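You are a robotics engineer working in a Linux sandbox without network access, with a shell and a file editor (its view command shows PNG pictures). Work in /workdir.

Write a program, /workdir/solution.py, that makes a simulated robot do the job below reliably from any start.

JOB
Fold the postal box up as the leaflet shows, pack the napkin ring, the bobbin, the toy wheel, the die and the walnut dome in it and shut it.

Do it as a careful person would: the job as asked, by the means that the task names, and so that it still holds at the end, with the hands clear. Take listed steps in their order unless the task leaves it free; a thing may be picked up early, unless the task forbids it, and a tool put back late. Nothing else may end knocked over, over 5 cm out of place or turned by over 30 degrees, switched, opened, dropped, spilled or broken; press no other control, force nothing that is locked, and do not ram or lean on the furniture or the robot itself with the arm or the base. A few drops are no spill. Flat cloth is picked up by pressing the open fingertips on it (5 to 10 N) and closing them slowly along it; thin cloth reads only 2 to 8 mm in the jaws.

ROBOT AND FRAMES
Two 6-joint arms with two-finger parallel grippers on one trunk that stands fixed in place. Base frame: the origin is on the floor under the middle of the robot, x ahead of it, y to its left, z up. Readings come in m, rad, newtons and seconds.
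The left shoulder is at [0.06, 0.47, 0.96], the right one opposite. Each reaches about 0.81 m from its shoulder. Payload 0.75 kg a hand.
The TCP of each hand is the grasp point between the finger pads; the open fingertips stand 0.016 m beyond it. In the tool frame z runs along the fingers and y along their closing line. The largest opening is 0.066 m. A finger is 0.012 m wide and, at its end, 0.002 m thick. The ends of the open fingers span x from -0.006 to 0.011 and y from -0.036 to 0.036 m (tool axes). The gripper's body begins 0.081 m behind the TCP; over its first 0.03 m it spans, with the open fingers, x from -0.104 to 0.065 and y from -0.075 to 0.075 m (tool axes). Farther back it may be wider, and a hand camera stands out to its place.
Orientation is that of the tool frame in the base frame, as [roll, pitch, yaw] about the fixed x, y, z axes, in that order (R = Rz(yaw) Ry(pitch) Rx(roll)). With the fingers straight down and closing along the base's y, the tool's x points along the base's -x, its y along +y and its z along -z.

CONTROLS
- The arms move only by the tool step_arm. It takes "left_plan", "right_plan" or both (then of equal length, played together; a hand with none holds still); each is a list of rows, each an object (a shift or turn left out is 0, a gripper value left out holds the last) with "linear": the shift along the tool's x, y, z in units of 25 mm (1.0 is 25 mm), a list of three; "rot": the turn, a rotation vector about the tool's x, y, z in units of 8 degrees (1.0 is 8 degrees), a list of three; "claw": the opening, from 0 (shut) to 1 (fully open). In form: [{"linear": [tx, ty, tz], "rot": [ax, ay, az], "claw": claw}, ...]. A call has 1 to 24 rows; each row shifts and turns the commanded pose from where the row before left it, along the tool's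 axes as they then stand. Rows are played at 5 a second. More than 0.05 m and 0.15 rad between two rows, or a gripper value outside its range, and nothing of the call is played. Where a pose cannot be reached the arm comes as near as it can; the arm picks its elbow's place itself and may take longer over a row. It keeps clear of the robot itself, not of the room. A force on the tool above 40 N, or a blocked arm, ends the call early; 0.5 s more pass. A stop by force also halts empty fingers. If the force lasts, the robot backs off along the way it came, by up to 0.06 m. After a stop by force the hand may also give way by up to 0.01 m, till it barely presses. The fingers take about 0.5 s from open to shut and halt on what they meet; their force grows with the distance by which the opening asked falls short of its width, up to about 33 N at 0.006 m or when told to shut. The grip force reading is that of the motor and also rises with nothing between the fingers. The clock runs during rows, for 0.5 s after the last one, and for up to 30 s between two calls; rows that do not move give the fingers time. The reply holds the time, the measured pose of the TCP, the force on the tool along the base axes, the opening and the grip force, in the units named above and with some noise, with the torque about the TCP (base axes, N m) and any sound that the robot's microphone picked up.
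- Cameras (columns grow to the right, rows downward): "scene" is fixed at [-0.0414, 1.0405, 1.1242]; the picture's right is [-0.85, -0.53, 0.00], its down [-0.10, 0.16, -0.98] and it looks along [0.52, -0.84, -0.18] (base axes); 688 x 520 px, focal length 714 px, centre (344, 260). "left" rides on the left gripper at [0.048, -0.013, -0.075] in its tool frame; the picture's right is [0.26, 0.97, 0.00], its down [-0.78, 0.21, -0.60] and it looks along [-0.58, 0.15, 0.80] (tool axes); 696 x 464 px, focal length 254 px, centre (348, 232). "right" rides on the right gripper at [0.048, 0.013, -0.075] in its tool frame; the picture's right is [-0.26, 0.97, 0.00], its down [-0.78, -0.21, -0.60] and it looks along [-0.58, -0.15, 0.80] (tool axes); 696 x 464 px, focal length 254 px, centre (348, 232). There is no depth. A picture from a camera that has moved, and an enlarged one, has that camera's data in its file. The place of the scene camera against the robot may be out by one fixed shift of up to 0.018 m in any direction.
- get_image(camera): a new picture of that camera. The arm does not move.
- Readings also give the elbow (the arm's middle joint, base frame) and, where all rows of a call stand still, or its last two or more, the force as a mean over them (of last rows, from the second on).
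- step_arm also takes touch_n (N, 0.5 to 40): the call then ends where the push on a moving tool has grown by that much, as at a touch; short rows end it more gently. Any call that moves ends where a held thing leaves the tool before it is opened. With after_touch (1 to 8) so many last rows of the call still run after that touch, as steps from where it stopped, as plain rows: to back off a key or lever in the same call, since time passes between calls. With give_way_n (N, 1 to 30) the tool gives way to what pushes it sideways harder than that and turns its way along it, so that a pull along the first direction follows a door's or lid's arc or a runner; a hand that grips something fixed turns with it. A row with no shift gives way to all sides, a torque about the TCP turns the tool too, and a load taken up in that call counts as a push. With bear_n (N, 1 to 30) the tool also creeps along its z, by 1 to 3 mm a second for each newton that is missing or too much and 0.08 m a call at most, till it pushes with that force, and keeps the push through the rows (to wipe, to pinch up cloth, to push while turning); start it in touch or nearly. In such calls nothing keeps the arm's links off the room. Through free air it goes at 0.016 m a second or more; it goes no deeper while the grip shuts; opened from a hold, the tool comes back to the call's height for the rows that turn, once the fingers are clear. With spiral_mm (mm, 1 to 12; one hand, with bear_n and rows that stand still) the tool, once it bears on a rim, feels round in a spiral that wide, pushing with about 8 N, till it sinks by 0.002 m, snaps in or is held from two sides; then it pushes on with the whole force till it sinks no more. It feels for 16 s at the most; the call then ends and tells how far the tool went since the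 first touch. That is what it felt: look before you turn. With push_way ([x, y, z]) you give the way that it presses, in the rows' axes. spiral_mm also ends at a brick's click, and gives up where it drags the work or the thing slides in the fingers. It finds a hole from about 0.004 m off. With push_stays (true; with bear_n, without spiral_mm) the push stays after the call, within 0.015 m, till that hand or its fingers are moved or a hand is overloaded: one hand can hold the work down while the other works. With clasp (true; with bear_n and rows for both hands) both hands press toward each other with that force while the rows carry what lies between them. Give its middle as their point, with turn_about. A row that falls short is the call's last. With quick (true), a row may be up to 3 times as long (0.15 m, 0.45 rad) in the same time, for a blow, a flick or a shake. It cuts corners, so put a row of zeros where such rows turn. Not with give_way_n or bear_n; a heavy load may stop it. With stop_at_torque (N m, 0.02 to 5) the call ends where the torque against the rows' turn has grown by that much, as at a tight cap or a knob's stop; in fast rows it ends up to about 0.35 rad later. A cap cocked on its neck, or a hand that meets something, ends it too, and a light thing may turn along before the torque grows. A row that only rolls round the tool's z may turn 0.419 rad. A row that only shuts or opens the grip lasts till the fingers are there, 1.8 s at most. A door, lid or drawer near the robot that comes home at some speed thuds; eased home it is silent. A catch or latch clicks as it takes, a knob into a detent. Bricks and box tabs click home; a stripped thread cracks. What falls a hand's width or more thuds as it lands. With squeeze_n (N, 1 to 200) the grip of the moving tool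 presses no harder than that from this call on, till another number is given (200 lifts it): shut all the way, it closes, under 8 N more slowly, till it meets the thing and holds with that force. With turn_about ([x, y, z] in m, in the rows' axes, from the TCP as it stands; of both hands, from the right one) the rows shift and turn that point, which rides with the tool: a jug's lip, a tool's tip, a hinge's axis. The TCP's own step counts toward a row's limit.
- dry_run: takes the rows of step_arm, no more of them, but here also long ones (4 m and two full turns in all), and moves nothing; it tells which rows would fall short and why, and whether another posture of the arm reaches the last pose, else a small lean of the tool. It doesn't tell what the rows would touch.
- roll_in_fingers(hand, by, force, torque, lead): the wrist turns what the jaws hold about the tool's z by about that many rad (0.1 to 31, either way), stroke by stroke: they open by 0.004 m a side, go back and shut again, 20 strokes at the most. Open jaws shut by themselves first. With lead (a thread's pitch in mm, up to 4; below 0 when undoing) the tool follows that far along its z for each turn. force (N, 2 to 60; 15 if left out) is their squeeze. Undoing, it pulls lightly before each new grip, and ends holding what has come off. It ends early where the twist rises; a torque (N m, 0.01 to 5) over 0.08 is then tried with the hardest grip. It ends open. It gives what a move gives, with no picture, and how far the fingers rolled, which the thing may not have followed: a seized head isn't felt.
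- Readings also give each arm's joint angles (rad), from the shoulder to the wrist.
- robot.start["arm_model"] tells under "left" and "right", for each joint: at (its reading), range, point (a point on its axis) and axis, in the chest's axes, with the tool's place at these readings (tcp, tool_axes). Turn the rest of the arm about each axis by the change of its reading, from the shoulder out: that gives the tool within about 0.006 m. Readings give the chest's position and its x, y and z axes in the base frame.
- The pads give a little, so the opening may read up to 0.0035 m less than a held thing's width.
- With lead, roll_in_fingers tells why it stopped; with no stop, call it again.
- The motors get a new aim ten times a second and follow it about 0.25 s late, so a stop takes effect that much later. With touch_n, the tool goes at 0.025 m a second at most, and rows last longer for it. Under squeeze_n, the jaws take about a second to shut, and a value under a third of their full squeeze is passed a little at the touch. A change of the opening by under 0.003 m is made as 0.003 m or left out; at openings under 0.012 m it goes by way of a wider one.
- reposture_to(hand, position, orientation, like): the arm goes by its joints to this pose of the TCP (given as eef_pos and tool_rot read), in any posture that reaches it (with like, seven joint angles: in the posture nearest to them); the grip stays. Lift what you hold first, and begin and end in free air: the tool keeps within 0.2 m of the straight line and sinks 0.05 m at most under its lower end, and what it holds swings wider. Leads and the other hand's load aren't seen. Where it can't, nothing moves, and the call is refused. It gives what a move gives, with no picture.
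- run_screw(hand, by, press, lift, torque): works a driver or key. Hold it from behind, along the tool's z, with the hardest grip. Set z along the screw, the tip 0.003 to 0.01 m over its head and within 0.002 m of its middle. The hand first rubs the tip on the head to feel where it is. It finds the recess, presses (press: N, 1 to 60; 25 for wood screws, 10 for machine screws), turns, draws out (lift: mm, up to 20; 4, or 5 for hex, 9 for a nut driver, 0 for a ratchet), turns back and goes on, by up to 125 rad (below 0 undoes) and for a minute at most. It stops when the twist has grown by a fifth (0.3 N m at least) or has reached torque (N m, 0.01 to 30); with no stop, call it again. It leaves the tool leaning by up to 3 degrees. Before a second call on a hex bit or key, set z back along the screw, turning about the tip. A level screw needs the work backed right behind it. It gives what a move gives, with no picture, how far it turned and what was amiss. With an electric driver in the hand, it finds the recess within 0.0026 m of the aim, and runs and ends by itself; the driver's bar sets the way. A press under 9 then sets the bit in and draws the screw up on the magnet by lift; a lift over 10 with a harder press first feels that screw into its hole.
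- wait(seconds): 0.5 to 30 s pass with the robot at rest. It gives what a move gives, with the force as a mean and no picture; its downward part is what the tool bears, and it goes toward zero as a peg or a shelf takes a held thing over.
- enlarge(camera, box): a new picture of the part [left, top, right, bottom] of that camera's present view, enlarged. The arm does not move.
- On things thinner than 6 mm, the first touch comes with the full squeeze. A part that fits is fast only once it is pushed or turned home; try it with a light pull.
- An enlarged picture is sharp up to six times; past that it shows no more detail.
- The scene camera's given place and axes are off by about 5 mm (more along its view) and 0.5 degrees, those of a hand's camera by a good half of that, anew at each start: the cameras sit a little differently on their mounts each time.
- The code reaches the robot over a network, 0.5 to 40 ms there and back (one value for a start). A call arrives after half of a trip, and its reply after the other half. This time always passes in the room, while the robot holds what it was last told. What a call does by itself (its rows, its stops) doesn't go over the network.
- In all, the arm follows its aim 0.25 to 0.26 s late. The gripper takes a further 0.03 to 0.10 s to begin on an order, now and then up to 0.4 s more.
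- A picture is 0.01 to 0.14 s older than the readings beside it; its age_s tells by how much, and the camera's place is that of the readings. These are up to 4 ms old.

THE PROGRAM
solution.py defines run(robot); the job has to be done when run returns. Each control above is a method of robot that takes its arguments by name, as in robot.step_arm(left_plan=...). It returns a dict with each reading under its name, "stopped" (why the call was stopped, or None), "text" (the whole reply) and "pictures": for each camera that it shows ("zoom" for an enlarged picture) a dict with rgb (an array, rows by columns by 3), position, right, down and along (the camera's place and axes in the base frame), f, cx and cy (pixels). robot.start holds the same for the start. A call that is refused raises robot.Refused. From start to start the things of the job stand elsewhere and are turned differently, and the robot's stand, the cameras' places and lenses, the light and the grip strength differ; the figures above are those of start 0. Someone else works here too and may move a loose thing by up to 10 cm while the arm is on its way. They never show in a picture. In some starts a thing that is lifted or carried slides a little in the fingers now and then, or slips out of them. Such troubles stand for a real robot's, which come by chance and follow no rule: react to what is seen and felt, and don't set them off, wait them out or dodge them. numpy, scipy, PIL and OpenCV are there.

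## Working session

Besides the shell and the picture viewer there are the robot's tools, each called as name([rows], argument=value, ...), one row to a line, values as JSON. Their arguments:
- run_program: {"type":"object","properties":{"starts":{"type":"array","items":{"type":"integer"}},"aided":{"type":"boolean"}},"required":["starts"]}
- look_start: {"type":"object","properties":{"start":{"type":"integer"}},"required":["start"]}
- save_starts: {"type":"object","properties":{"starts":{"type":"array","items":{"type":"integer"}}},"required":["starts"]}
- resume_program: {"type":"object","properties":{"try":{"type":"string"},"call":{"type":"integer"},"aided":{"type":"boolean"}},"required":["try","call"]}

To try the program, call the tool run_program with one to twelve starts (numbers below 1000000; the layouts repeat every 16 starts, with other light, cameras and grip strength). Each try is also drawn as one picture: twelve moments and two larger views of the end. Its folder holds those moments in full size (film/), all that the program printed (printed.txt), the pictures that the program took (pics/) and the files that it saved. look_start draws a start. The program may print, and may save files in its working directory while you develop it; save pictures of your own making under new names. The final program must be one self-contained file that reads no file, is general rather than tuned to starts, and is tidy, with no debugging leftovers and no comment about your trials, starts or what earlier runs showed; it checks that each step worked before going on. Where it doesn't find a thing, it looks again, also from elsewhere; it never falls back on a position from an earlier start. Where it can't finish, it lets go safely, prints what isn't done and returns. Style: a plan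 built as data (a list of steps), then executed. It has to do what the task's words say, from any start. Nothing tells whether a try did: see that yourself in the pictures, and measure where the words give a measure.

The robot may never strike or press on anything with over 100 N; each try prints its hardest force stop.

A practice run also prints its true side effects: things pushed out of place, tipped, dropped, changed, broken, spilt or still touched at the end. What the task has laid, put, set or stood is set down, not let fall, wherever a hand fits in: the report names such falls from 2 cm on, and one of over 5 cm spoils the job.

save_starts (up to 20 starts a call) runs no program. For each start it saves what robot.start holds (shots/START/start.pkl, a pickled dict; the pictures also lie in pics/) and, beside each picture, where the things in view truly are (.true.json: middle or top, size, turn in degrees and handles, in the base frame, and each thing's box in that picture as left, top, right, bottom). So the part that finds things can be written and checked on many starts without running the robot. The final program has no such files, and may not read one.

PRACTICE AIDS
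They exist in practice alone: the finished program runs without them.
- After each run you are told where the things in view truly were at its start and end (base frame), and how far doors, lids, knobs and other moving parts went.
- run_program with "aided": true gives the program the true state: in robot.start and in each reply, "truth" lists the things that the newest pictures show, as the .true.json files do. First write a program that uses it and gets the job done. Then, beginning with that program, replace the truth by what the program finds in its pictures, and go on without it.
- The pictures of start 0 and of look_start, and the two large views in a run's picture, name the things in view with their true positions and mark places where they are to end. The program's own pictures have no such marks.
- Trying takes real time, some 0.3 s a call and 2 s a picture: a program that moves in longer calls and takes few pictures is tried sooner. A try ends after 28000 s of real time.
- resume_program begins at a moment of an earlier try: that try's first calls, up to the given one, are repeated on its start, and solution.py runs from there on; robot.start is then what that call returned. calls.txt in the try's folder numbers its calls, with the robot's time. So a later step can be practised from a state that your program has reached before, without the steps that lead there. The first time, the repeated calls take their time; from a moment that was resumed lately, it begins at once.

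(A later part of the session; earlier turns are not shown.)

```bash
cd /workdir; cat src/a_math.py src/b_card.py src/d_arm.py
```

```text
import re
from itertools import product

import cv2
import numpy as np
from scipy.optimize import least_squares
from scipy.spatial import cKDTree
from scipy.spatial.transform import Rotation

MM = 1e-3
DEG = np.pi / 180
X_, Y_, UP = np.eye(3)
TABLE = 0.74                    # height of the table top
HALF = 1.5 * MM                 # half the thickness of the card


class Failed(Exception):
    """A step could not be carried out."""


def cross(a, b):
    return np.array([a[1] * b[2] - a[2] * b[1], a[2] * b[0] - a[0] * b[2], a[0] * b[1] - a[1] * b[0]])


def skew(v):
    return np.array([[0, -v[2], v[1]], [v[2], 0, -v[0]], [-v[1], v[0], 0]])


def turn(v):
    """Rotation matrix of a rotation vector."""
    angle = np.sqrt(v[0] ** 2 + v[1] ** 2 + v[2] ** 2)
    if angle < 1e-12:
        return np.eye(3)
    k = skew(np.asarray(v) / angle)
    return np.eye(3) + np.sin(angle) * k + (1 - np.cos(angle)) * k @ k


def turn_of(R):
    """Rotation vector of a rotation matrix."""
    return Rotation.from_matrix(R).as_rotvec()


def unit(v):
    v = np.asarray(v, float)
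    return v / np.linalg.norm(v)


def wrap(a):
    return (a + np.pi) % (2 * np.pi) - np.pi


def axes(z, y):
    """Tool orientation with the fingers along z, closing as nearly along y as can be."""
    z = unit(z)
    y = unit(y - z * (y @ z))
    return np.column_stack([cross(y, z), y, z])


def inside(poly, pts):
    """Which of the 2D points lie in the polygon."""
    a, b = poly[None], np.roll(poly, -1, 0)[None]
    x, y = pts[:, 0, None], pts[:, 1, None]
    dy = b[..., 1] - a[..., 1]
    at = a[..., 0] + (y - a[..., 1]) * (b[..., 0] - a[..., 0]) / np.where(dy == 0, 1, dy)
    return (((a[..., 1] > y) != (b[..., 1] > y)) & (x < at)).sum(1) % 2 == 1


# ---------------------------------------------------------------- the blank
# Box frame: origin in the middle of the base, x towards the front wall, y towards the right side.

def make_panels():
    panels = {}

    def add(name, parent, hinge, out, outline, creases):
        out = np.array([*out, 0.0])
        panels[name] = dict(parent=parent, at=np.array([*hinge, 0]) * MM, out=out, axis=cross(out, UP),
                            poly=np.array(outline, float) * MM, creases=creases)

    def both(half):
        return half + [(u, -v) for u, v in half[::-1]]

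    def one(half, s):
        return [(u, s * v) for u, v in half]

    add("base", None, (0, 0), (1, 0), both([(86.7, 81.5), (-86.6, 81.5)]), {0, 1, 2, 3})
    for s, side in ((1, "right"), (-1, "left")):
        add(f"{side} side", "base", (0, s * 81.5), (0, s),
            one([(83, 81.5), (83, 124.5), (-83, 124.5), (-83, 81.5)], s), {0, 2, 3})
        add(f"{side} front ear", f"{side} side", (83.2, s * 103.5), (1, 0),
            one([(83, 84.7), (138.4, 84.7), (138.4, 112.1), (118, 122.4), (83, 122.4)], s), {4})
        add(f"{side} back ear", f"{side} side", (-83.2, s * 103.5), (-1, 0),
            one([(-83, 84.7), (-132.3, 84.7), (-132.3, 112.4), (-112.7, 122.5), (-83, 122.5)], s), {4})
    add("front wall", "base", (86.7, 0), (1, 0), both([(86.7, 81.5), (92, 82.7), (129.5, 82.7)]), {2, 5})
    add("wall top", "front wall", (129.5, 0), (1, 0), both([(129.5, 78.8), (136.5, 78.7)]), {1, 3})
    add("inner wall", "wall top", (136.5, 0), (1, 0),
        both([(136.5, 78.6), (176.4, 75.8), (176.4, 62), (179.4, 60), (179.4, 29), (176.4, 27)]), {11})
    add("back wall", "base", (-86.6, 0), (-1, 0), both([(-86.6, 81.6), (-129.7, 81.6)]), {1, 3})
    add("lid", "back wall", (-129.7, 0), (-1, 0), both([(-129.7, 77.5), (-292.4, 77.5)]), {0, 1, 2, 3})
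    for s, side in ((1, "right"), (-1, "left")):
        add(f"{side} lid wing", "lid", (-211, s * 77), (0, s),
            one([(-134.6, 77.5), (-136.1, 84.2), (-140.7, 91.2), (-148, 97.6), (-158.1, 104.6), (-173, 112),
                 (-270.9, 112), (-285.1, 77.5)], s), {7})
    add("lid flap", "lid", (-292.4, 0), (-1, 0), both([(-292.4, 72.7), (-326.4, 59.9)]), {3})
    return panels


PANELS = make_panels()
NAMES = list(PANELS)
SLOTS = [np.array([(77.6, s * 26.4), (81.8, s * 26.4), (81.8, s * 63), (77.6, s * 63)]) * MM for s in (1, -1)]


def carried_by(name):
    """Indices of the panels that move when this one turns."""
    out = [NAMES.index(name)]
    for other, panel in PANELS.items():
        if panel["parent"] == name:
            out += carried_by(other)
    return out


def make_edge_points(step=3.5 * MM):
    """Points on the cut edges of the flat blank, with their outward normals and panel indices."""
    rows = []
    for k, panel in enumerate(PANELS.values()):
        loops = [(panel["poly"], panel["creases"], 1)] + [(slot, (), -1) for slot in SLOTS if k == 0]
        for poly, creases, sense in loops:
            ahead = np.roll(poly, -1, 0)
            sense *= np.sign((poly[:, 0] * ahead[:, 1] - poly[:, 1] * ahead[:, 0]).sum())
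            for i, (a, b) in enumerate(zip(poly, ahead)):
                length = np.linalg.norm(b - a)
                if i in creases or length < 4 * MM:
                    continue
                t, n = (b - a) / length, max(1, round((length - 2 * MM) / step))
                for j in range(n):
                    u, v = a + t * (MM + (length - 2 * MM) * (j + 0.5) / n)
                    rows.append((u, v, 0, t[1] * sense, -t[0] * sense, 0, k))
    rows = np.array(rows)
    return rows[:, :3], rows[:, 3:6], rows[:, 6].astype(int)


CARRIED = {name: carried_by(name) for name in NAMES}
EDGE_AT, EDGE_OUT, EDGE_PANEL = make_edge_points()


def panel_frames(angles):
    """For each panel, the (R, t) that takes a point of the flat blank to the box frame."""
    frames = {"base": (np.eye(3), np.zeros(3))}
    for name, panel in list(PANELS.items())[1:]:
        R0, t0 = frames[panel["parent"]]
        R = turn(panel["axis"] * angles.get(name, 0.0))
        frames[name] = (R0 @ R, t0 + R0 @ (panel["at"] - R @ panel["at"]))
    return frames


def crease(name, angles):
    """A panel's crease in the box frame: middle, direction of the unfolded panel, its inner normal, axis."""
    panel = PANELS[name]
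    R, t = panel_frames(angles)[panel["parent"]]
    return R @ panel["at"] + t, R @ panel["out"], R[:, 2], R @ panel["axis"]


# ---------------------------------------------------------------- the arms

JOINTS = [0, 1, 3, 4, 5, 6]     # the six real joints among the seven readings
STIFFNESS = np.array([140, 265, 250, 55, 70, 10.4])             # N m / rad
DRAG = np.array([2, 20, 7, 3, 5, 3]) * 1e-3                     # lag of a joint that moves on, rad
PRESSED_DRAG = np.array([2, 10, 5, 3, 5, 3]) * 1e-3             # the same while a press takes the arm's weight
PRESSED_BIAS = np.array([0, 16, -6, 0, 0, 0]) * 1e-3
OPEN = 0.066                    # largest opening
TIP = np.array([2.75, 0, 16]) * MM                              # between the fingertips, tool frame


def shoulder(hand):
    return np.array([0.06, 0.47 if hand == "left" else -0.47, 0.96])


def forward(hand, q):
    """TCP, tool axes and Jacobian at these joint angles."""
    s = -1 if hand == "left" else 1
    p, R, points, spin = shoulder(hand), np.eye(3), [], []
    links = ((0, 0, 0), (0.06, 0, 0.3), (0, 0, 0.3), (0, 0, 0), (0, 0, 0), (0, 0, 0.2))
    for angle, axis, link in zip(q, (s * UP, Y_, Y_, s * UP, Y_, s * UP), links):
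        points.append(p)
        spin.append(R @ axis)
        R = R @ turn(axis * angle)
        p = p + R @ link
    return p, R, np.vstack([np.cross(spin, p - np.array(points)).T, np.array(spin).T])


def inverse(hand, p, R):
    """Joint angles (elbow up, wrist bent down) for tool poses; NaN where they are out of reach."""
    s = -1 if hand == "left" else 1
    w = p - 0.2 * R[..., 2] - shoulder(hand)
    r = np.hypot(w[..., 0], w[..., 1])
    far, upper, bend = np.hypot(r, w[..., 2]), np.hypot(0.06, 0.3), np.arctan2(0.06, 0.3)
    with np.errstate(invalid="ignore"):
        lift = np.arctan2(r, w[..., 2]) - np.arccos((upper ** 2 + far ** 2 - 0.09) / (2 * upper * far)) - bend
        elbow = np.pi - np.arccos((upper ** 2 + 0.09 - far ** 2) / (0.6 * upper)) + bend
    waist = np.arctan2(w[..., 1], w[..., 0])
    cw, sw, ce, se = np.cos(waist), np.sin(waist), np.cos(lift + elbow), np.sin(lift + elbow)
    forearm = np.stack([np.stack(row, -1) for row in (
        (cw * ce, sw * ce, -se), (-sw, cw, 0 * cw), (cw * se, sw * se, ce))], -2)
    M = forearm @ R
    return np.stack([s * waist, lift, elbow, s * np.arctan2(M[..., 1, 2], M[..., 0, 2]),
                     np.arccos(np.clip(M[..., 2, 2], -1, 1)), s * np.arctan2(M[..., 2, 1], -M[..., 2, 0])], -1)


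def pressing(J, lag):
    """The downward force that a lag of the three big joints stands for."""
    return -np.linalg.solve(J[:3, :3].T, (STIFFNESS * lag)[:3])[2]


class Arm:
    """One arm: its readings, its calibration, and moves that allow for its joints' friction."""

    def __init__(self, robot, hand, errors):
        self.robot, self.hand = robot, hand
        self.errors = errors    # joint offsets, tool shift, base shift, and what is left over near here
        self.read(robot.start)
        sag = self.q[[1, 2, 4]].sum() - np.pi                   # the hand starts out told to point straight down
        self.command = forward(hand, (self.q - sag * np.array([0, 0.65, 0.3, 0, 0.05, 0])) * [1, 1, 1, 0, 1, 1])[:2]
        self.goal = self.q.copy()
        self.opening = OPEN
        self.sense = np.zeros(6)                                # the way that each joint last moved
        self.bias = np.array([0, -18, 0, 0, 0, 0]) * 1e-3       # lag that is left in free air
        self.trim = np.zeros(6)                                 # lag that is left under a press
        self.boost = 0.0                                        # force that a press has fallen short by
        self.travel = 0.0
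        self.mount = nominal_mount(hand)
        self.view = None                                        # a view with the open fingers in it

    def read(self, reply):
        h = self.hand
        R = Rotation.from_euler("xyz", reply[h + "_tool_rot"]).as_matrix()
        self.q = inverse(h, np.array(reply[h + "_eef_pos"]), R)
        joints = np.array(reply[h + "_joint angles"])[JOINTS]
        if not np.abs(self.q - joints).max() < 0.02:
            self.q = joints
        self.force = np.array(reply.get(h + "_mean force", reply[h + "_force"]))
        self.torque = np.array(reply[h + "_wrist_torque"])
        self.width = reply[h + "_grip_width"]
        self.squeeze = reply[h + "_finger_force"]
        self.text = reply["text"]

    def pose(self, q=None):
        """Best estimate of the true TCP and tool axes."""
        e = self.errors
        p, R, _ = forward(self.hand, (self.q if q is None else q) + e[:6])
        return p + R @ e[6:9] + e[9:12] + e[12:15], turn(e[15:18]) @ R

    def tip(self, finger=0):
        """Where a fingertip (1 or -1 along the tool's y), or the point between them, is."""
        p, R = self.pose()
        return p + R @ (TIP + Y_ * finger * self.width / 2)

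    def joints_for(self, p, R):
        e = self.errors
        R = turn(-e[15:18]) @ R
        return inverse(self.hand, p - R @ e[6:9] - e[9:12] - e[12:15], R) - e[:6]

    def rows(self, q, opening, force=0.0, finger=0, shove=np.zeros(3), quick=False):
        """Rows that lead on to these joint angles, with what friction and a press on a fingertip ask for."""
        change = q - self.goal
        self.sense = np.clip(self.sense + change / 0.002, -1, 1)
        self.travel += np.abs(change).max()
        self.goal = q
        _, R, J = forward(self.hand, q)
        lever = R @ (TIP + Y_ * finger * self.width / 2)
        aim = q + self.bias + DRAG * self.sense
        if force:
            load = -J.T @ np.r_[UP, cross(lever, UP)] / STIFFNESS
            aim = q + self.bias + min(force / 14, 1) * PRESSED_BIAS + PRESSED_DRAG * self.sense + self.trim
            aim += load * force + load * (self.boost - pressing(J, self.trim)) * [1, 1, 1, 0, 0, 0]
        aim += J.T @ np.r_[shove, cross(lever, shove)] / STIFFNESS
        p, R, _ = forward(self.hand, aim)
        (p0, R0), rows = self.command, []
        shift, spin = p - p0, turn_of(R0.T @ R)
        n = int(max(np.linalg.norm(shift) / 0.049, np.linalg.norm(spin) / 0.145) / (3 if quick else 1)) + 1
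        for k in range(n):
            rows.append({"linear": (R0.T @ shift / n / 0.025).tolist(), "rot": (spin / n / (8 * DEG)).tolist()})
            if opening != self.opening:
                rows[-1]["claw"] = float(np.clip((self.opening + (opening - self.opening) * (k + 1) / n) / OPEN, 0, 1))
            R0 = R0 @ turn(spin / n)
        self.command, self.opening = (p, R), opening
        return rows

    def play(self, path, **options):
        """Go through a list of aims. Card that leaves the fingers is no reason to stay stopped."""
        path = list(path)
        while path:
            rows, ends = [], []
            while len(ends) < len(path) and len(rows) < 19:
                rows += self.rows(*path[len(ends)], quick=options.get("quick"))
                ends.append(len(rows))
            reply = self.robot.step_arm(**{self.hand + "_plan": rows}, **options)
            self.read(reply)
            done = len(ends)
            if reply["stopped"]:
                self.command, self.goal = forward(self.hand, self.q)[:2], self.q.copy()
                if "left the tool" not in reply["stopped"]:
                    raise Failed(f"the {self.hand} arm was {reply['stopped']}")
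                row = re.search(r"row (\d+)", reply["stopped"])
                done, self.opening = np.searchsorted(ends, int(row[1]) if row else len(rows)), self.width
            del path[:done]

    def line(self, poses, opening, step, spin):
        """Joint angles and openings along straight lines through poses, each (p, R) or (p, R, opening)."""
        (p0, R0), o0, path = self.pose(self.goal), self.opening, []
        for p, R, *given in poses:
            o = given[0] if given else o0 if opening is None else opening
            w = turn_of(R0.T @ R)
            n = int(max(np.linalg.norm(p - p0) / step, np.linalg.norm(w) / spin)) + 1
            for t in np.arange(1, n + 1) / n:
                q = self.joints_for(p0 + (p - p0) * t, R0 @ turn(w * t))
                if np.isnan(q).any():
                    raise Failed(f"out of the {self.hand} arm's reach")
                path.append((q, o if t == 1 else o0 + (o - o0) * t))
            p0, R0, o0 = p, R, o
        return path

    def learn(self, start):
        """After a move in free air, take the lag that is left into the joints' bias."""
        moved = (np.abs(self.q - start) > 0.004) & (np.abs(self.sense) == 1)
        self.bias += np.where(moved, 0.8, 0.5) * np.clip(self.goal - self.q, -0.03, 0.03)

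    def move(self, poses, opening=None, step=6 * MM, spin=3 * DEG, rest=1, free=False, **options):
        """Go along straight lines through true tool poses."""
        start, path = self.q, self.line(poses, opening, step, spin)
        self.trim, self.boost = np.zeros(6), 0.0
        self.play(path + path[-1:] * rest, **options)
        if free:
            self.learn(start)

    def press(self, poses, force, finger=0, opening=None, step=6 * MM, spin=3 * DEG, shove=np.zeros(3), **options):
        """Go through poses while a fingertip bears down; what is amiss is made up for in the next call."""
        if not self.trim.any():
            self.sense[1:3] = 0
        qs, openings = zip(*self.line(poses, opening, step, spin))
        if openings[-1] != self.opening:                        # the fingers answer a row sooner than the arm
            qs, openings = qs + qs[-1:], (self.opening,) + openings
        self.play([(q, o, force, finger, shove) for q, o in zip(qs, openings)], **options)
        self.adapt(force)

    def push(self, poses, forces, finger, **options):
        """Go through poses while a fingertip meets the given force at each."""
        self.trim, self.boost = np.zeros(6), 0.0
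        path = [(self.joints_for(p, R), opening, 0, finger, force) for (p, R, opening), force in zip(poses, forces)]
        if np.isnan([step[0] for step in path]).any():
            raise Failed(f"out of the {self.hand} arm's reach")
        self.play(path + path[-1:], **options)

    def insist(self, pose, force, finger, more=8.0):
        """Push on along a force, by up to so many newtons, till the fingertip is where the pose has it."""
        way, added = unit(force), 0.0
        for _ in range(3):
            short = (pose[0] + pose[1] @ (TIP + Y_ * finger * pose[2] / 2) - self.tip(finger)) @ way
            if short < 1.2 * MM or added >= more:
                break
            added = min(more, added + short / MM)
            self.push([pose], [force + way * added], finger)

    def bear(self, pose, force, finger=0):
        """Build up a press at one pose. What the resting joints' friction holds back comes once they move."""
        for share in (0.5, 0.85, 1):
            self.press([pose], force * share, finger)
            self.boost = min(self.boost, 6)
            if self.force[2] > force - 2:
                break

    def adapt(self, force):
        J, miss = forward(self.hand, self.q)[2], self.goal - self.q
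        miss -= np.linalg.lstsq(J, np.eye(6)[2] * (J[2] @ miss), rcond=0.01)[0]
        self.trim = np.clip(self.trim + 0.6 * miss, -0.06, 0.06)
        self.boost = np.clip(self.boost + 0.6 * (force - self.force[2]), -14, 14)

    def swing(self, postures, opening=None):
        """A move by the joints, in free air."""
        corners = np.array([self.goal, *np.atleast_2d(postures)])
        if np.isnan(corners).any():
            raise Failed(f"out of the {self.hand} arm's reach")
        start = self.q
        way = np.r_[0, np.cumsum((np.abs(np.diff(corners, axis=0)) * [1, 1, 1, 0.6, 0.6, 0.6]).max(1) + 1e-9)]
        n = int(way[-1] / 0.07) + 2
        at = way[-1] * (1 - np.cos(np.pi * np.r_[1:n + 1, n] / n)) / 2
        opening = self.opening if opening is None else opening
        self.play([(np.array([np.interp(s, way, joint) for joint in corners.T]), opening) for s in at])
        self.learn(start)

    def settle(self, p, R, within=0.8 * MM, tries=3):
        """Come to rest at a pose in free air."""
        for _ in range(tries):
            self.move([(p, R)], free=True)
            now, axes_now = self.pose()
            if np.linalg.norm(now - p) < within and np.linalg.norm(turn_of(axes_now @ R.T)) < 0.7 * DEG:
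                break

    def grip(self, opening, **options):
        rows = [{"linear": [0, 0, 0], "claw": opening / OPEN}, {"linear": [0, 0, 0]}]
        reply = self.robot.step_arm(**{self.hand + "_plan": rows}, **options)
        self.read(reply)
        self.opening = opening
        if reply["stopped"]:
            self.command, self.goal = forward(self.hand, self.q)[:2], self.q.copy()
```

```bash
cd /workdir; cat src/c_vision.py src/e_space.py
```

```text
# ---------------------------------------------------------------- pictures

def nominal_mount(hand):
    """Place and axes (right, down, along) of a hand camera in its tool frame."""
    s = 1 if hand == "right" else -1
    along = unit([-0.5772, -0.1528 * s, 0.8022])
    right = unit([-0.256 * s, 0.9667, 0])
    right = unit(right - along * (right @ along))
    return np.array([48.2, 12.7 * s, -75.0]) * MM, np.column_stack([right, cross(along, right), along])


def stated_camera(pic):
    U, _, V = np.linalg.svd(np.column_stack([pic["right"], pic["down"], pic["along"]]))
    return np.array(pic["position"], float), U @ V


def project(pic, c, R, pts):
    """Pixels and depths of points seen from a camera at c with axes R."""
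    Y = (pts - c) @ R
    centre = np.array([pic["cx"], pic["cy"]]) - 0.5
    return centre + pic["f"] * Y[..., :2] / np.maximum(Y[..., 2:], 1e-4), Y[..., 2]


def profiles(image, px, normals, offsets):
    """Image values along short lines across an edge."""
    total = 0
    for side in (-1, 0, 1):
        start = px + side * normals[:, ::-1] * [1, -1]
        mx, my = [(start[:, j, None] + normals[:, j, None] * offsets).astype("f4") for j in (0, 1)]
        total = total + cv2.remap(image, mx, my, cv2.INTER_CUBIC, borderMode=cv2.BORDER_REPLICATE)
    return total / 3


def image_normals(px, ahead, outside):
    t = ahead - px
    n = (t / np.linalg.norm(t, axis=1)[:, None])[:, ::-1] * [1, -1]
    return n * np.sign(((outside - px) * n).sum(1))[:, None]


def finger_outline(opening):
    """Points on the fingers' silhouette (tool frame), points just ahead of them, and points inside."""
    rows = []
    for s in (1, -1):
        a, a2, b, b2, c = (np.array([x, s * (opening / MM / 2 + y), z]) * MM for x, y, z in (
            (7.6, 2.77, 16), (15.13, 18.76, -21.1), (-2.08, 0.2, 16), (-20.83, 5.36, -36.1), (7.6, 0.2, 16)))
        for p, q, ts in ((a, a2, np.linspace(0.1, 1, 10)), (b, b2, np.linspace(0.1, 1, 10)),
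                         (c, b, np.linspace(0.3, 0.7, 4))):
            rows += [(p + (q - p) * t, p + (q - p) * (t + 0.01), (a2 + b2 + b + c) / 4) for t in ts]
    return np.array(rows).transpose(1, 0, 2)


def fit_mount(pic, hand, opening):
    """Where the hand camera really sits, from the fingers in its picture; with the share that fitted."""
    c0, R0 = nominal_mount(hand)
    pts, ahead, within = finger_outline(opening)
    grey = pic["rgb"].astype("f4").mean(2)

    def pixels(d, p):
        return project(pic, c0 + d[:3] * MM, R0 @ turn(d[3:] * 1e-3), p)[0]

    d = np.zeros(6)
    for reach in (18, 12, 6, 4, 3):
        px = pixels(d, pts)
        n = -image_normals(px, pixels(d, ahead), pixels(d, within))
        offsets = np.arange(-reach - 1, reach + 1.1, 0.25)
        values = profiles(grey, px, n, offsets)
        rise = (values[:, 8:] - values[:, :-8]) * (values[:, :-8] < 75)
        found = rise.max(1) > 20
        edge = px + n * offsets[4:-4][rise.argmax(1)][:, None]
        fit = least_squares(lambda x: np.r_[((pixels(x, pts) - edge) * n).sum(1) * found, x * 0.1], d,
                            loss="soft_l1" if reach > 6 else "cauchy", f_scale=2 if reach > 6 else 0.5)
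        d = fit.x
    return (c0 + d[:3] * MM, R0 @ turn(d[3:] * 1e-3)), np.mean(found & (np.abs(fit.fun[:-6]) < 0.5))


def place_edges(frames, eye, which=slice(None)):
    """Edge points on the faces turned to the eye, with outward and face normals, and how squarely they are seen."""
    k = EDGE_PANEL[which]
    Rs = np.array([frames[name][0] for name in NAMES])[k]
    pts = np.einsum("nij,nj->ni", Rs, EDGE_AT[which]) + np.array([frames[name][1] for name in NAMES])[k]
    sight = eye - pts
    facing = (sight * Rs[:, :, 2]).sum(1) / np.linalg.norm(sight, axis=1)
    pts += Rs[:, :, 2] * (np.sign(facing) * HALF)[:, None]
    return pts, np.einsum("nij,nj->ni", Rs, EDGE_OUT[which]), Rs[:, :, 2], np.abs(facing)


def covered(frames, eye, pts, own):
    """Which points another panel hides from the eye, and which have one behind them."""
    hidden, backed = np.zeros((2, len(pts)), bool)
    for k, name in enumerate(NAMES):
        R, t = frames[name]
        a, b = (pts - t) @ R, (eye - t) @ R
        s = (np.sign(b[2]) * HALF * 0.9 - a[:, 2]) / (b[2] - a[:, 2] + 1e-12)
        hit = (s < 1) & (own != k) & inside(PANELS[name]["poly"], (a + s[:, None] * (b - a))[:, :2])
        hidden, backed = hidden | hit & (s > 0), backed | hit & (s <= 0)
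    return hidden, backed


class View:
    """A picture prepared for fitting the card's edges."""

    def __init__(self, pic):
        self.pic = pic
        rgb = pic["rgb"].astype("f4")
        self.card = cv2.GaussianBlur(rgb[..., 0] - 0.5 * rgb[..., 2], (0, 0), 0.6)
        self.warmth = cv2.GaussianBlur((rgb[..., 0] - rgb[..., 2]) / (rgb.sum(2) + 20), (0, 0), 1)
        black = (rgb.max(2) < 75) & (rgb[..., 0] - rgb[..., 2] < 8 + 0.2 * rgb[..., 0])
        parts = cv2.connectedComponents(cv2.morphologyEx(black.astype("u1"), cv2.MORPH_OPEN, np.ones((7, 7), "u1")))[1]
        black = np.isin(parts, np.r_[parts[0], parts[-1], parts[:, 0], parts[:, -1]]) & (parts > 0)
        self.robot = cv2.dilate(black.astype("u1"), np.ones((9, 9), "u1")).astype("f4")

    def edges(self, c, R, angles, which=slice(None)):
        """The edge points in sight: indices, pixels, outward normals in the picture, and whether card lies behind."""
        frames, i = panel_frames(angles), np.arange(len(EDGE_AT))[which]
        pts, out, face, facing = place_edges(frames, c, i)
        px, depth = project(self.pic, c, R, pts)
        size = np.array(self.card.shape[::-1])
        k = np.flatnonzero((facing > 0.12) & (depth > 0.02) & (px > 4).all(1) & (px < size - 5).all(1))
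        k = k[self.robot[px[k, 1].astype(int), px[k, 0].astype(int)] == 0]
        hidden, backed = covered(frames, c, pts[k] + out[k] * MM, EDGE_PANEL[i[k]])
        k = k[~hidden]
        ahead = project(self.pic, c, R, pts[k] + np.cross(face[k], out[k]) * MM)[0]
        normals = image_normals(px[k], ahead, project(self.pic, c, R, pts[k] + out[k] * MM)[0])
        return i[k], px[k], normals, backed[~hidden]

    def steps(self, px, n, reach):
        """How strongly the card ends at each offset across the given edge points."""
        offsets = np.arange(-reach - 1, reach + 1.1, 0.25)
        values = profiles(self.card, px, n, offsets)
        offsets = offsets[4:-4]
        return offsets, (values[:, :-8] - values[:, 8:]) * (profiles(self.robot, px, n, offsets) < 0.5)

    def slopes(self, c, R, angles, free, i, n):
        """Pixels of edge points, and how they move along their normals with the camera's pose and the free angles."""
        pts = place_edges(panel_frames(angles), c, i)[0]
        px, depth = project(self.pic, c, R, pts)
        slope = np.c_[n, -(n * ((pts - c) @ R)[:, :2]).sum(1) / depth] * (self.pic["f"] / depth)[:, None] @ R.T
        columns = [-slope, -np.cross(pts - c, slope)]
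        for name in free:
            at, _, _, axis = crease(name, angles)
            moved = np.isin(EDGE_PANEL[i], CARRIED[name])
            columns.append(((np.cross(axis, pts - at) * slope).sum(1) * moved)[:, None])
        return px, np.hstack(columns)

    def doubt(self, c, R, angles, free):
        """How uncertain a picture from there would leave the free angles and the box's place, in degrees and mm."""
        i, _, n, backed = self.edges(c, R, angles, slice(None, None, 3))
        J = self.slopes(c, R, angles, free, i, n)[1] * np.where(backed, 0.08, 0.3)[:, None]
        J = J * np.r_[[MM] * 3, [DEG] * (3 + len(free))]
        cov = np.linalg.inv(J.T @ J + np.diag(np.r_[8, 8, 2, 0.4, 0.4, 3, [10] * len(free)] ** -2.0))
        lever = np.c_[np.eye(3), skew(c) * DEG / MM]
        return np.sqrt(np.trace(cov[6:, 6:])) + 0.5 * np.sqrt(np.trace(lever @ cov[:6, :6] @ lever.T))

    def fit(self, c, R, angles, free, prior, reaches):
        """Refine the camera's pose in the box frame and the free angles; prior is their covariance."""
        angles, x, info = dict(angles), np.zeros(len(prior)), np.linalg.inv(prior)
        for reach in reaches:
            i, px, n, backed = self.edges(c, R, angles)
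            i, px, n = i[~backed], px[~backed], n[~backed]
            if len(i) < 8:
                return None
            offsets, drop = self.steps(px, n, reach)
            j = (np.minimum(drop, 60) * np.exp(-0.72 * (offsets / reach) ** 2)).argmax(1)
            row = np.arange(len(j))
            for _ in range(10):
                on = drop[row, np.minimum(j + 1, len(offsets) - 1)] > drop[row, j]
                j = j + on - (~on & (drop[row, np.maximum(j - 1, 0)] > drop[row, j]))
            edge, trust = px + n * offsets[j][:, None], np.clip((drop[row, j] - 6) / 15, 0, 1)
            for _ in range(4):
                px, J = self.slopes(c, R, angles, free, i, n)
                miss = ((edge - px) * n).sum(1)
                weight = trust / (1 + (5 * miss / reach) ** 2) ** 2 / (1 + reach / 4) ** 2
                normal = J.T @ (J * weight[:, None]) + info
                d = np.linalg.solve(normal, J.T @ (weight * miss) - info @ x)
                x, c, R = x + d, c + d[:3], turn(d[3:6]) @ R
                for name, change in zip(free, d[6:]):
                    angles[name] = angles.get(name, 0.0) + change
        good = (np.abs(miss) < 1.5) & (trust > 0.3)
        return dict(c=c, R=R, angles=angles, x=x, cov=np.linalg.inv(normal), good=good, panel=EDGE_PANEL[i])


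# ---------------------------------------------------------------- room for the arms
# A solid is (centre, axes, half sizes, radius of its upright corners).

HAND_BLOCKS = [((-20, 20), (-75, 75), (88, 125)),               # x, y and distance from the fingertips, mm: rail,
               ((20, 65), (-25, 25), (88, 125)),                # hand camera,
               ((-75, -20), (-35, 35), (100, 130)),             # bracket,
               ((-120, -75), (-30, 30), (110, 155)),            # its end
               ((-35, 35), (-35, 35), (125, 216))]              # and wrist


def block(low, high, R=np.eye(3), origin=np.zeros(3), corner=0.0):
    low, high = np.array(low, float), np.array(high, float)
    return origin + R @ (low + high) / 2, R, np.abs(high - low) / 2, corner


def hand_points(step):
    grids = [np.meshgrid(*[np.linspace(a, b, int(np.ceil((b - a) / step)) + 1) for a, b in spans])
             for spans in HAND_BLOCKS]
    return (np.vstack([np.stack(g, -1).reshape(-1, 3) for g in grids]) * [1, 1, -1] + [0, 0, 16]) * MM


BODY, CORNERS = hand_points(22), hand_points(76)
FINGERS = np.array([(x, s * y, 16 - h) for s in (1, -1) for h in range(0, 89, 8)
                    for x in (max(-21, -2 - 0.36 * h), 2.7, min(18, 7.6 + 0.2 * h))
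                    for y in (0.1 * h + 0.01, min(25, 2.7 + 0.43 * h))]) * MM
ROBOT = [block((-0.3, -0.61, 0.78), (0.178, 0.61, 0.84))]
ROBOT += [block((-0.03, y - 0.09, 0.84), (0.15, y + 0.09, 0.93), corner=0.09) for y in (0.47, -0.47)]


def placed(pts, p, R):
    """Points of the tool frame at each of many tool poses."""
    return p[..., None, :] + pts @ np.swapaxes(R, -1, -2)


def fingers_at(p, R, opening):
    return placed(FINGERS + np.sign(FINGERS) * Y_ * np.asarray(opening)[..., None, None] / 2, p, R)


def distance(pts, solids):
    """How far each point is from the nearest solid; below 0 inside one."""
    flat = np.ascontiguousarray(pts.reshape(-1, 3).T, "f4")
    least = np.ones(flat.shape[1], "f4")
    for centre, R, half, corner in solids:
        edge = np.float32(half - [corner, corner, 0])[:, None]
        x, y, z = np.abs(np.float32(R.T) @ flat - np.float32(centre @ R)[:, None]) - edge
        across = np.maximum(x, y)
        if corner:
            across = np.hypot(np.maximum(x, 0), np.maximum(y, 0)) + np.minimum(across, 0) - corner
        least = np.minimum(least, np.maximum(across, z))
    return least.reshape(pts.shape[:-1])


def hand_solids(p, R, opening):
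    fingers = ((-21, 18), (-opening / MM / 2 - 22, opening / MM / 2 + 22), (30, 88))
    tips = ((-12, 13), (-opening / MM / 2 - 12, opening / MM / 2 + 12), (0, 30))
    return [block(*((np.array(spans).T * [1, 1, -1] + [0, 0, 16]) * MM), R, p)
            for spans in [*HAND_BLOCKS, fingers, tips]]


def panel_solids(angles, thick, skip=()):
    """The panels that stand off the table, in the box frame."""
    solids = []
    for name, (R, t) in panel_frames(angles).items():
        poly = PANELS[name]["poly"]
        if name not in skip and (poly @ R[2, :2] + t[2]).max() > 6 * MM:
            solids.append(block((*poly.min(0), -thick), (*poly.max(0), thick), R, t))
    return solids


def link_points(hand, q, p, R):
    """Points along the middle of the forearm and the upper arm."""
    waist, lift = q[..., 0] * (-1 if hand == "left" else 1), q[..., 1]
    out = 0.06 * np.cos(lift) + 0.3 * np.sin(lift)
    elbow = np.stack([out * np.cos(waist), out * np.sin(waist), 0.3 * np.cos(lift) - 0.06 * np.sin(lift)], -1)
    wrist = p - 0.2 * R[..., 2] - shoulder(hand)
    pts = [elbow + (wrist - elbow) * t for t in np.linspace(0, 1, 7)] + [elbow * 0.8, elbow * 0.6]
    return shoulder(hand) + np.stack(pts, -2)


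def joint_margin(q):
    """How far a run of postures stays from the joints' ends and from where the arm is straight, rad."""
    low, high = np.array([-2.9, -1.6, 0.42, -2.9, 0.22, -2.95]), np.array([2.9, 1.15, 2.9, 2.9, 2.1, 2.95])
    margin = (np.minimum(q - low, high - q) * [1, 2, 1, 1, 1, 1]).min((-1, -2))
    leap = np.abs(np.diff(q, axis=-2)).max((-1, -2), initial=0)
    return np.where(leap < 2.2, np.nan_to_num(margin, nan=-1), -1)


def tool_at(at, along, closing, finger=0, opening=0.0):
    """The pose (p, R, opening) that puts a fingertip, or the point between the tips, at a place."""
    R = axes(np.array(along, float), np.array(closing, float))
    return np.array(at, float) - R @ (TIP + Y_ * finger * opening / 2), R, opening


def level(angle):
    return np.array([np.cos(angle), np.sin(angle), 0.0])


def leaning(angle, towards):
    """The direction of the fingers when the hand leans by an angle towards a level direction."""
    return -UP * np.cos(angle) - towards * np.sin(angle)


def raised(pose, by):
    return (pose[0] + UP * by, *pose[1:])


class Way:
    """One way to do a step: the poses that the hand passes (box frame), its cost and its own figures."""

    def __init__(self, poses, cost, support=(), **figures):
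        self.cost = cost
        self.support = np.array(support, float).reshape(-1, 3)  # points that need the table under them
        self.p, self.R, self.opening = (np.array(part) for part in zip(*poses))
        self.role, self.holders = None, ()                      # for two hands: "front" or "back", the other's ways
        self.body = placed(BODY, self.p, self.R)
        self.fingers = fingers_at(self.p, self.R, self.opening)
        self.outline = np.vstack([*placed(CORNERS, self.p, self.R), *self.fingers[:, ::7]])
        self.__dict__.update(figures)

    def pose(self, k):
        return self.p[k], self.R[k], self.opening[k]

    def room(self, solids, for_fingers=()):
        """The least gap of the hand's body to the table and to solids, and of its fingers to others."""
        return min(self.body[..., 2].min() - 8 * MM, distance(self.body, solids).min(),
                   distance(self.fingers, for_fingers).min())

    def held_by(self, role, holders, upto=None):
        """Make this a way for two hands, with those holders that its first poses keep clear of."""
        mine = [solid for k in range(len(self.p[:upto])) for solid in hand_solids(*self.pose(k))]
        theirs = np.array([np.vstack([holder.body[-1], holder.fingers[-1, ::3]]) for holder in holders])
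        self.role, self.holders = role, np.flatnonzero(distance(theirs, mine).min(1) > 12 * MM)
        self.all_holders = holders
        return self
```

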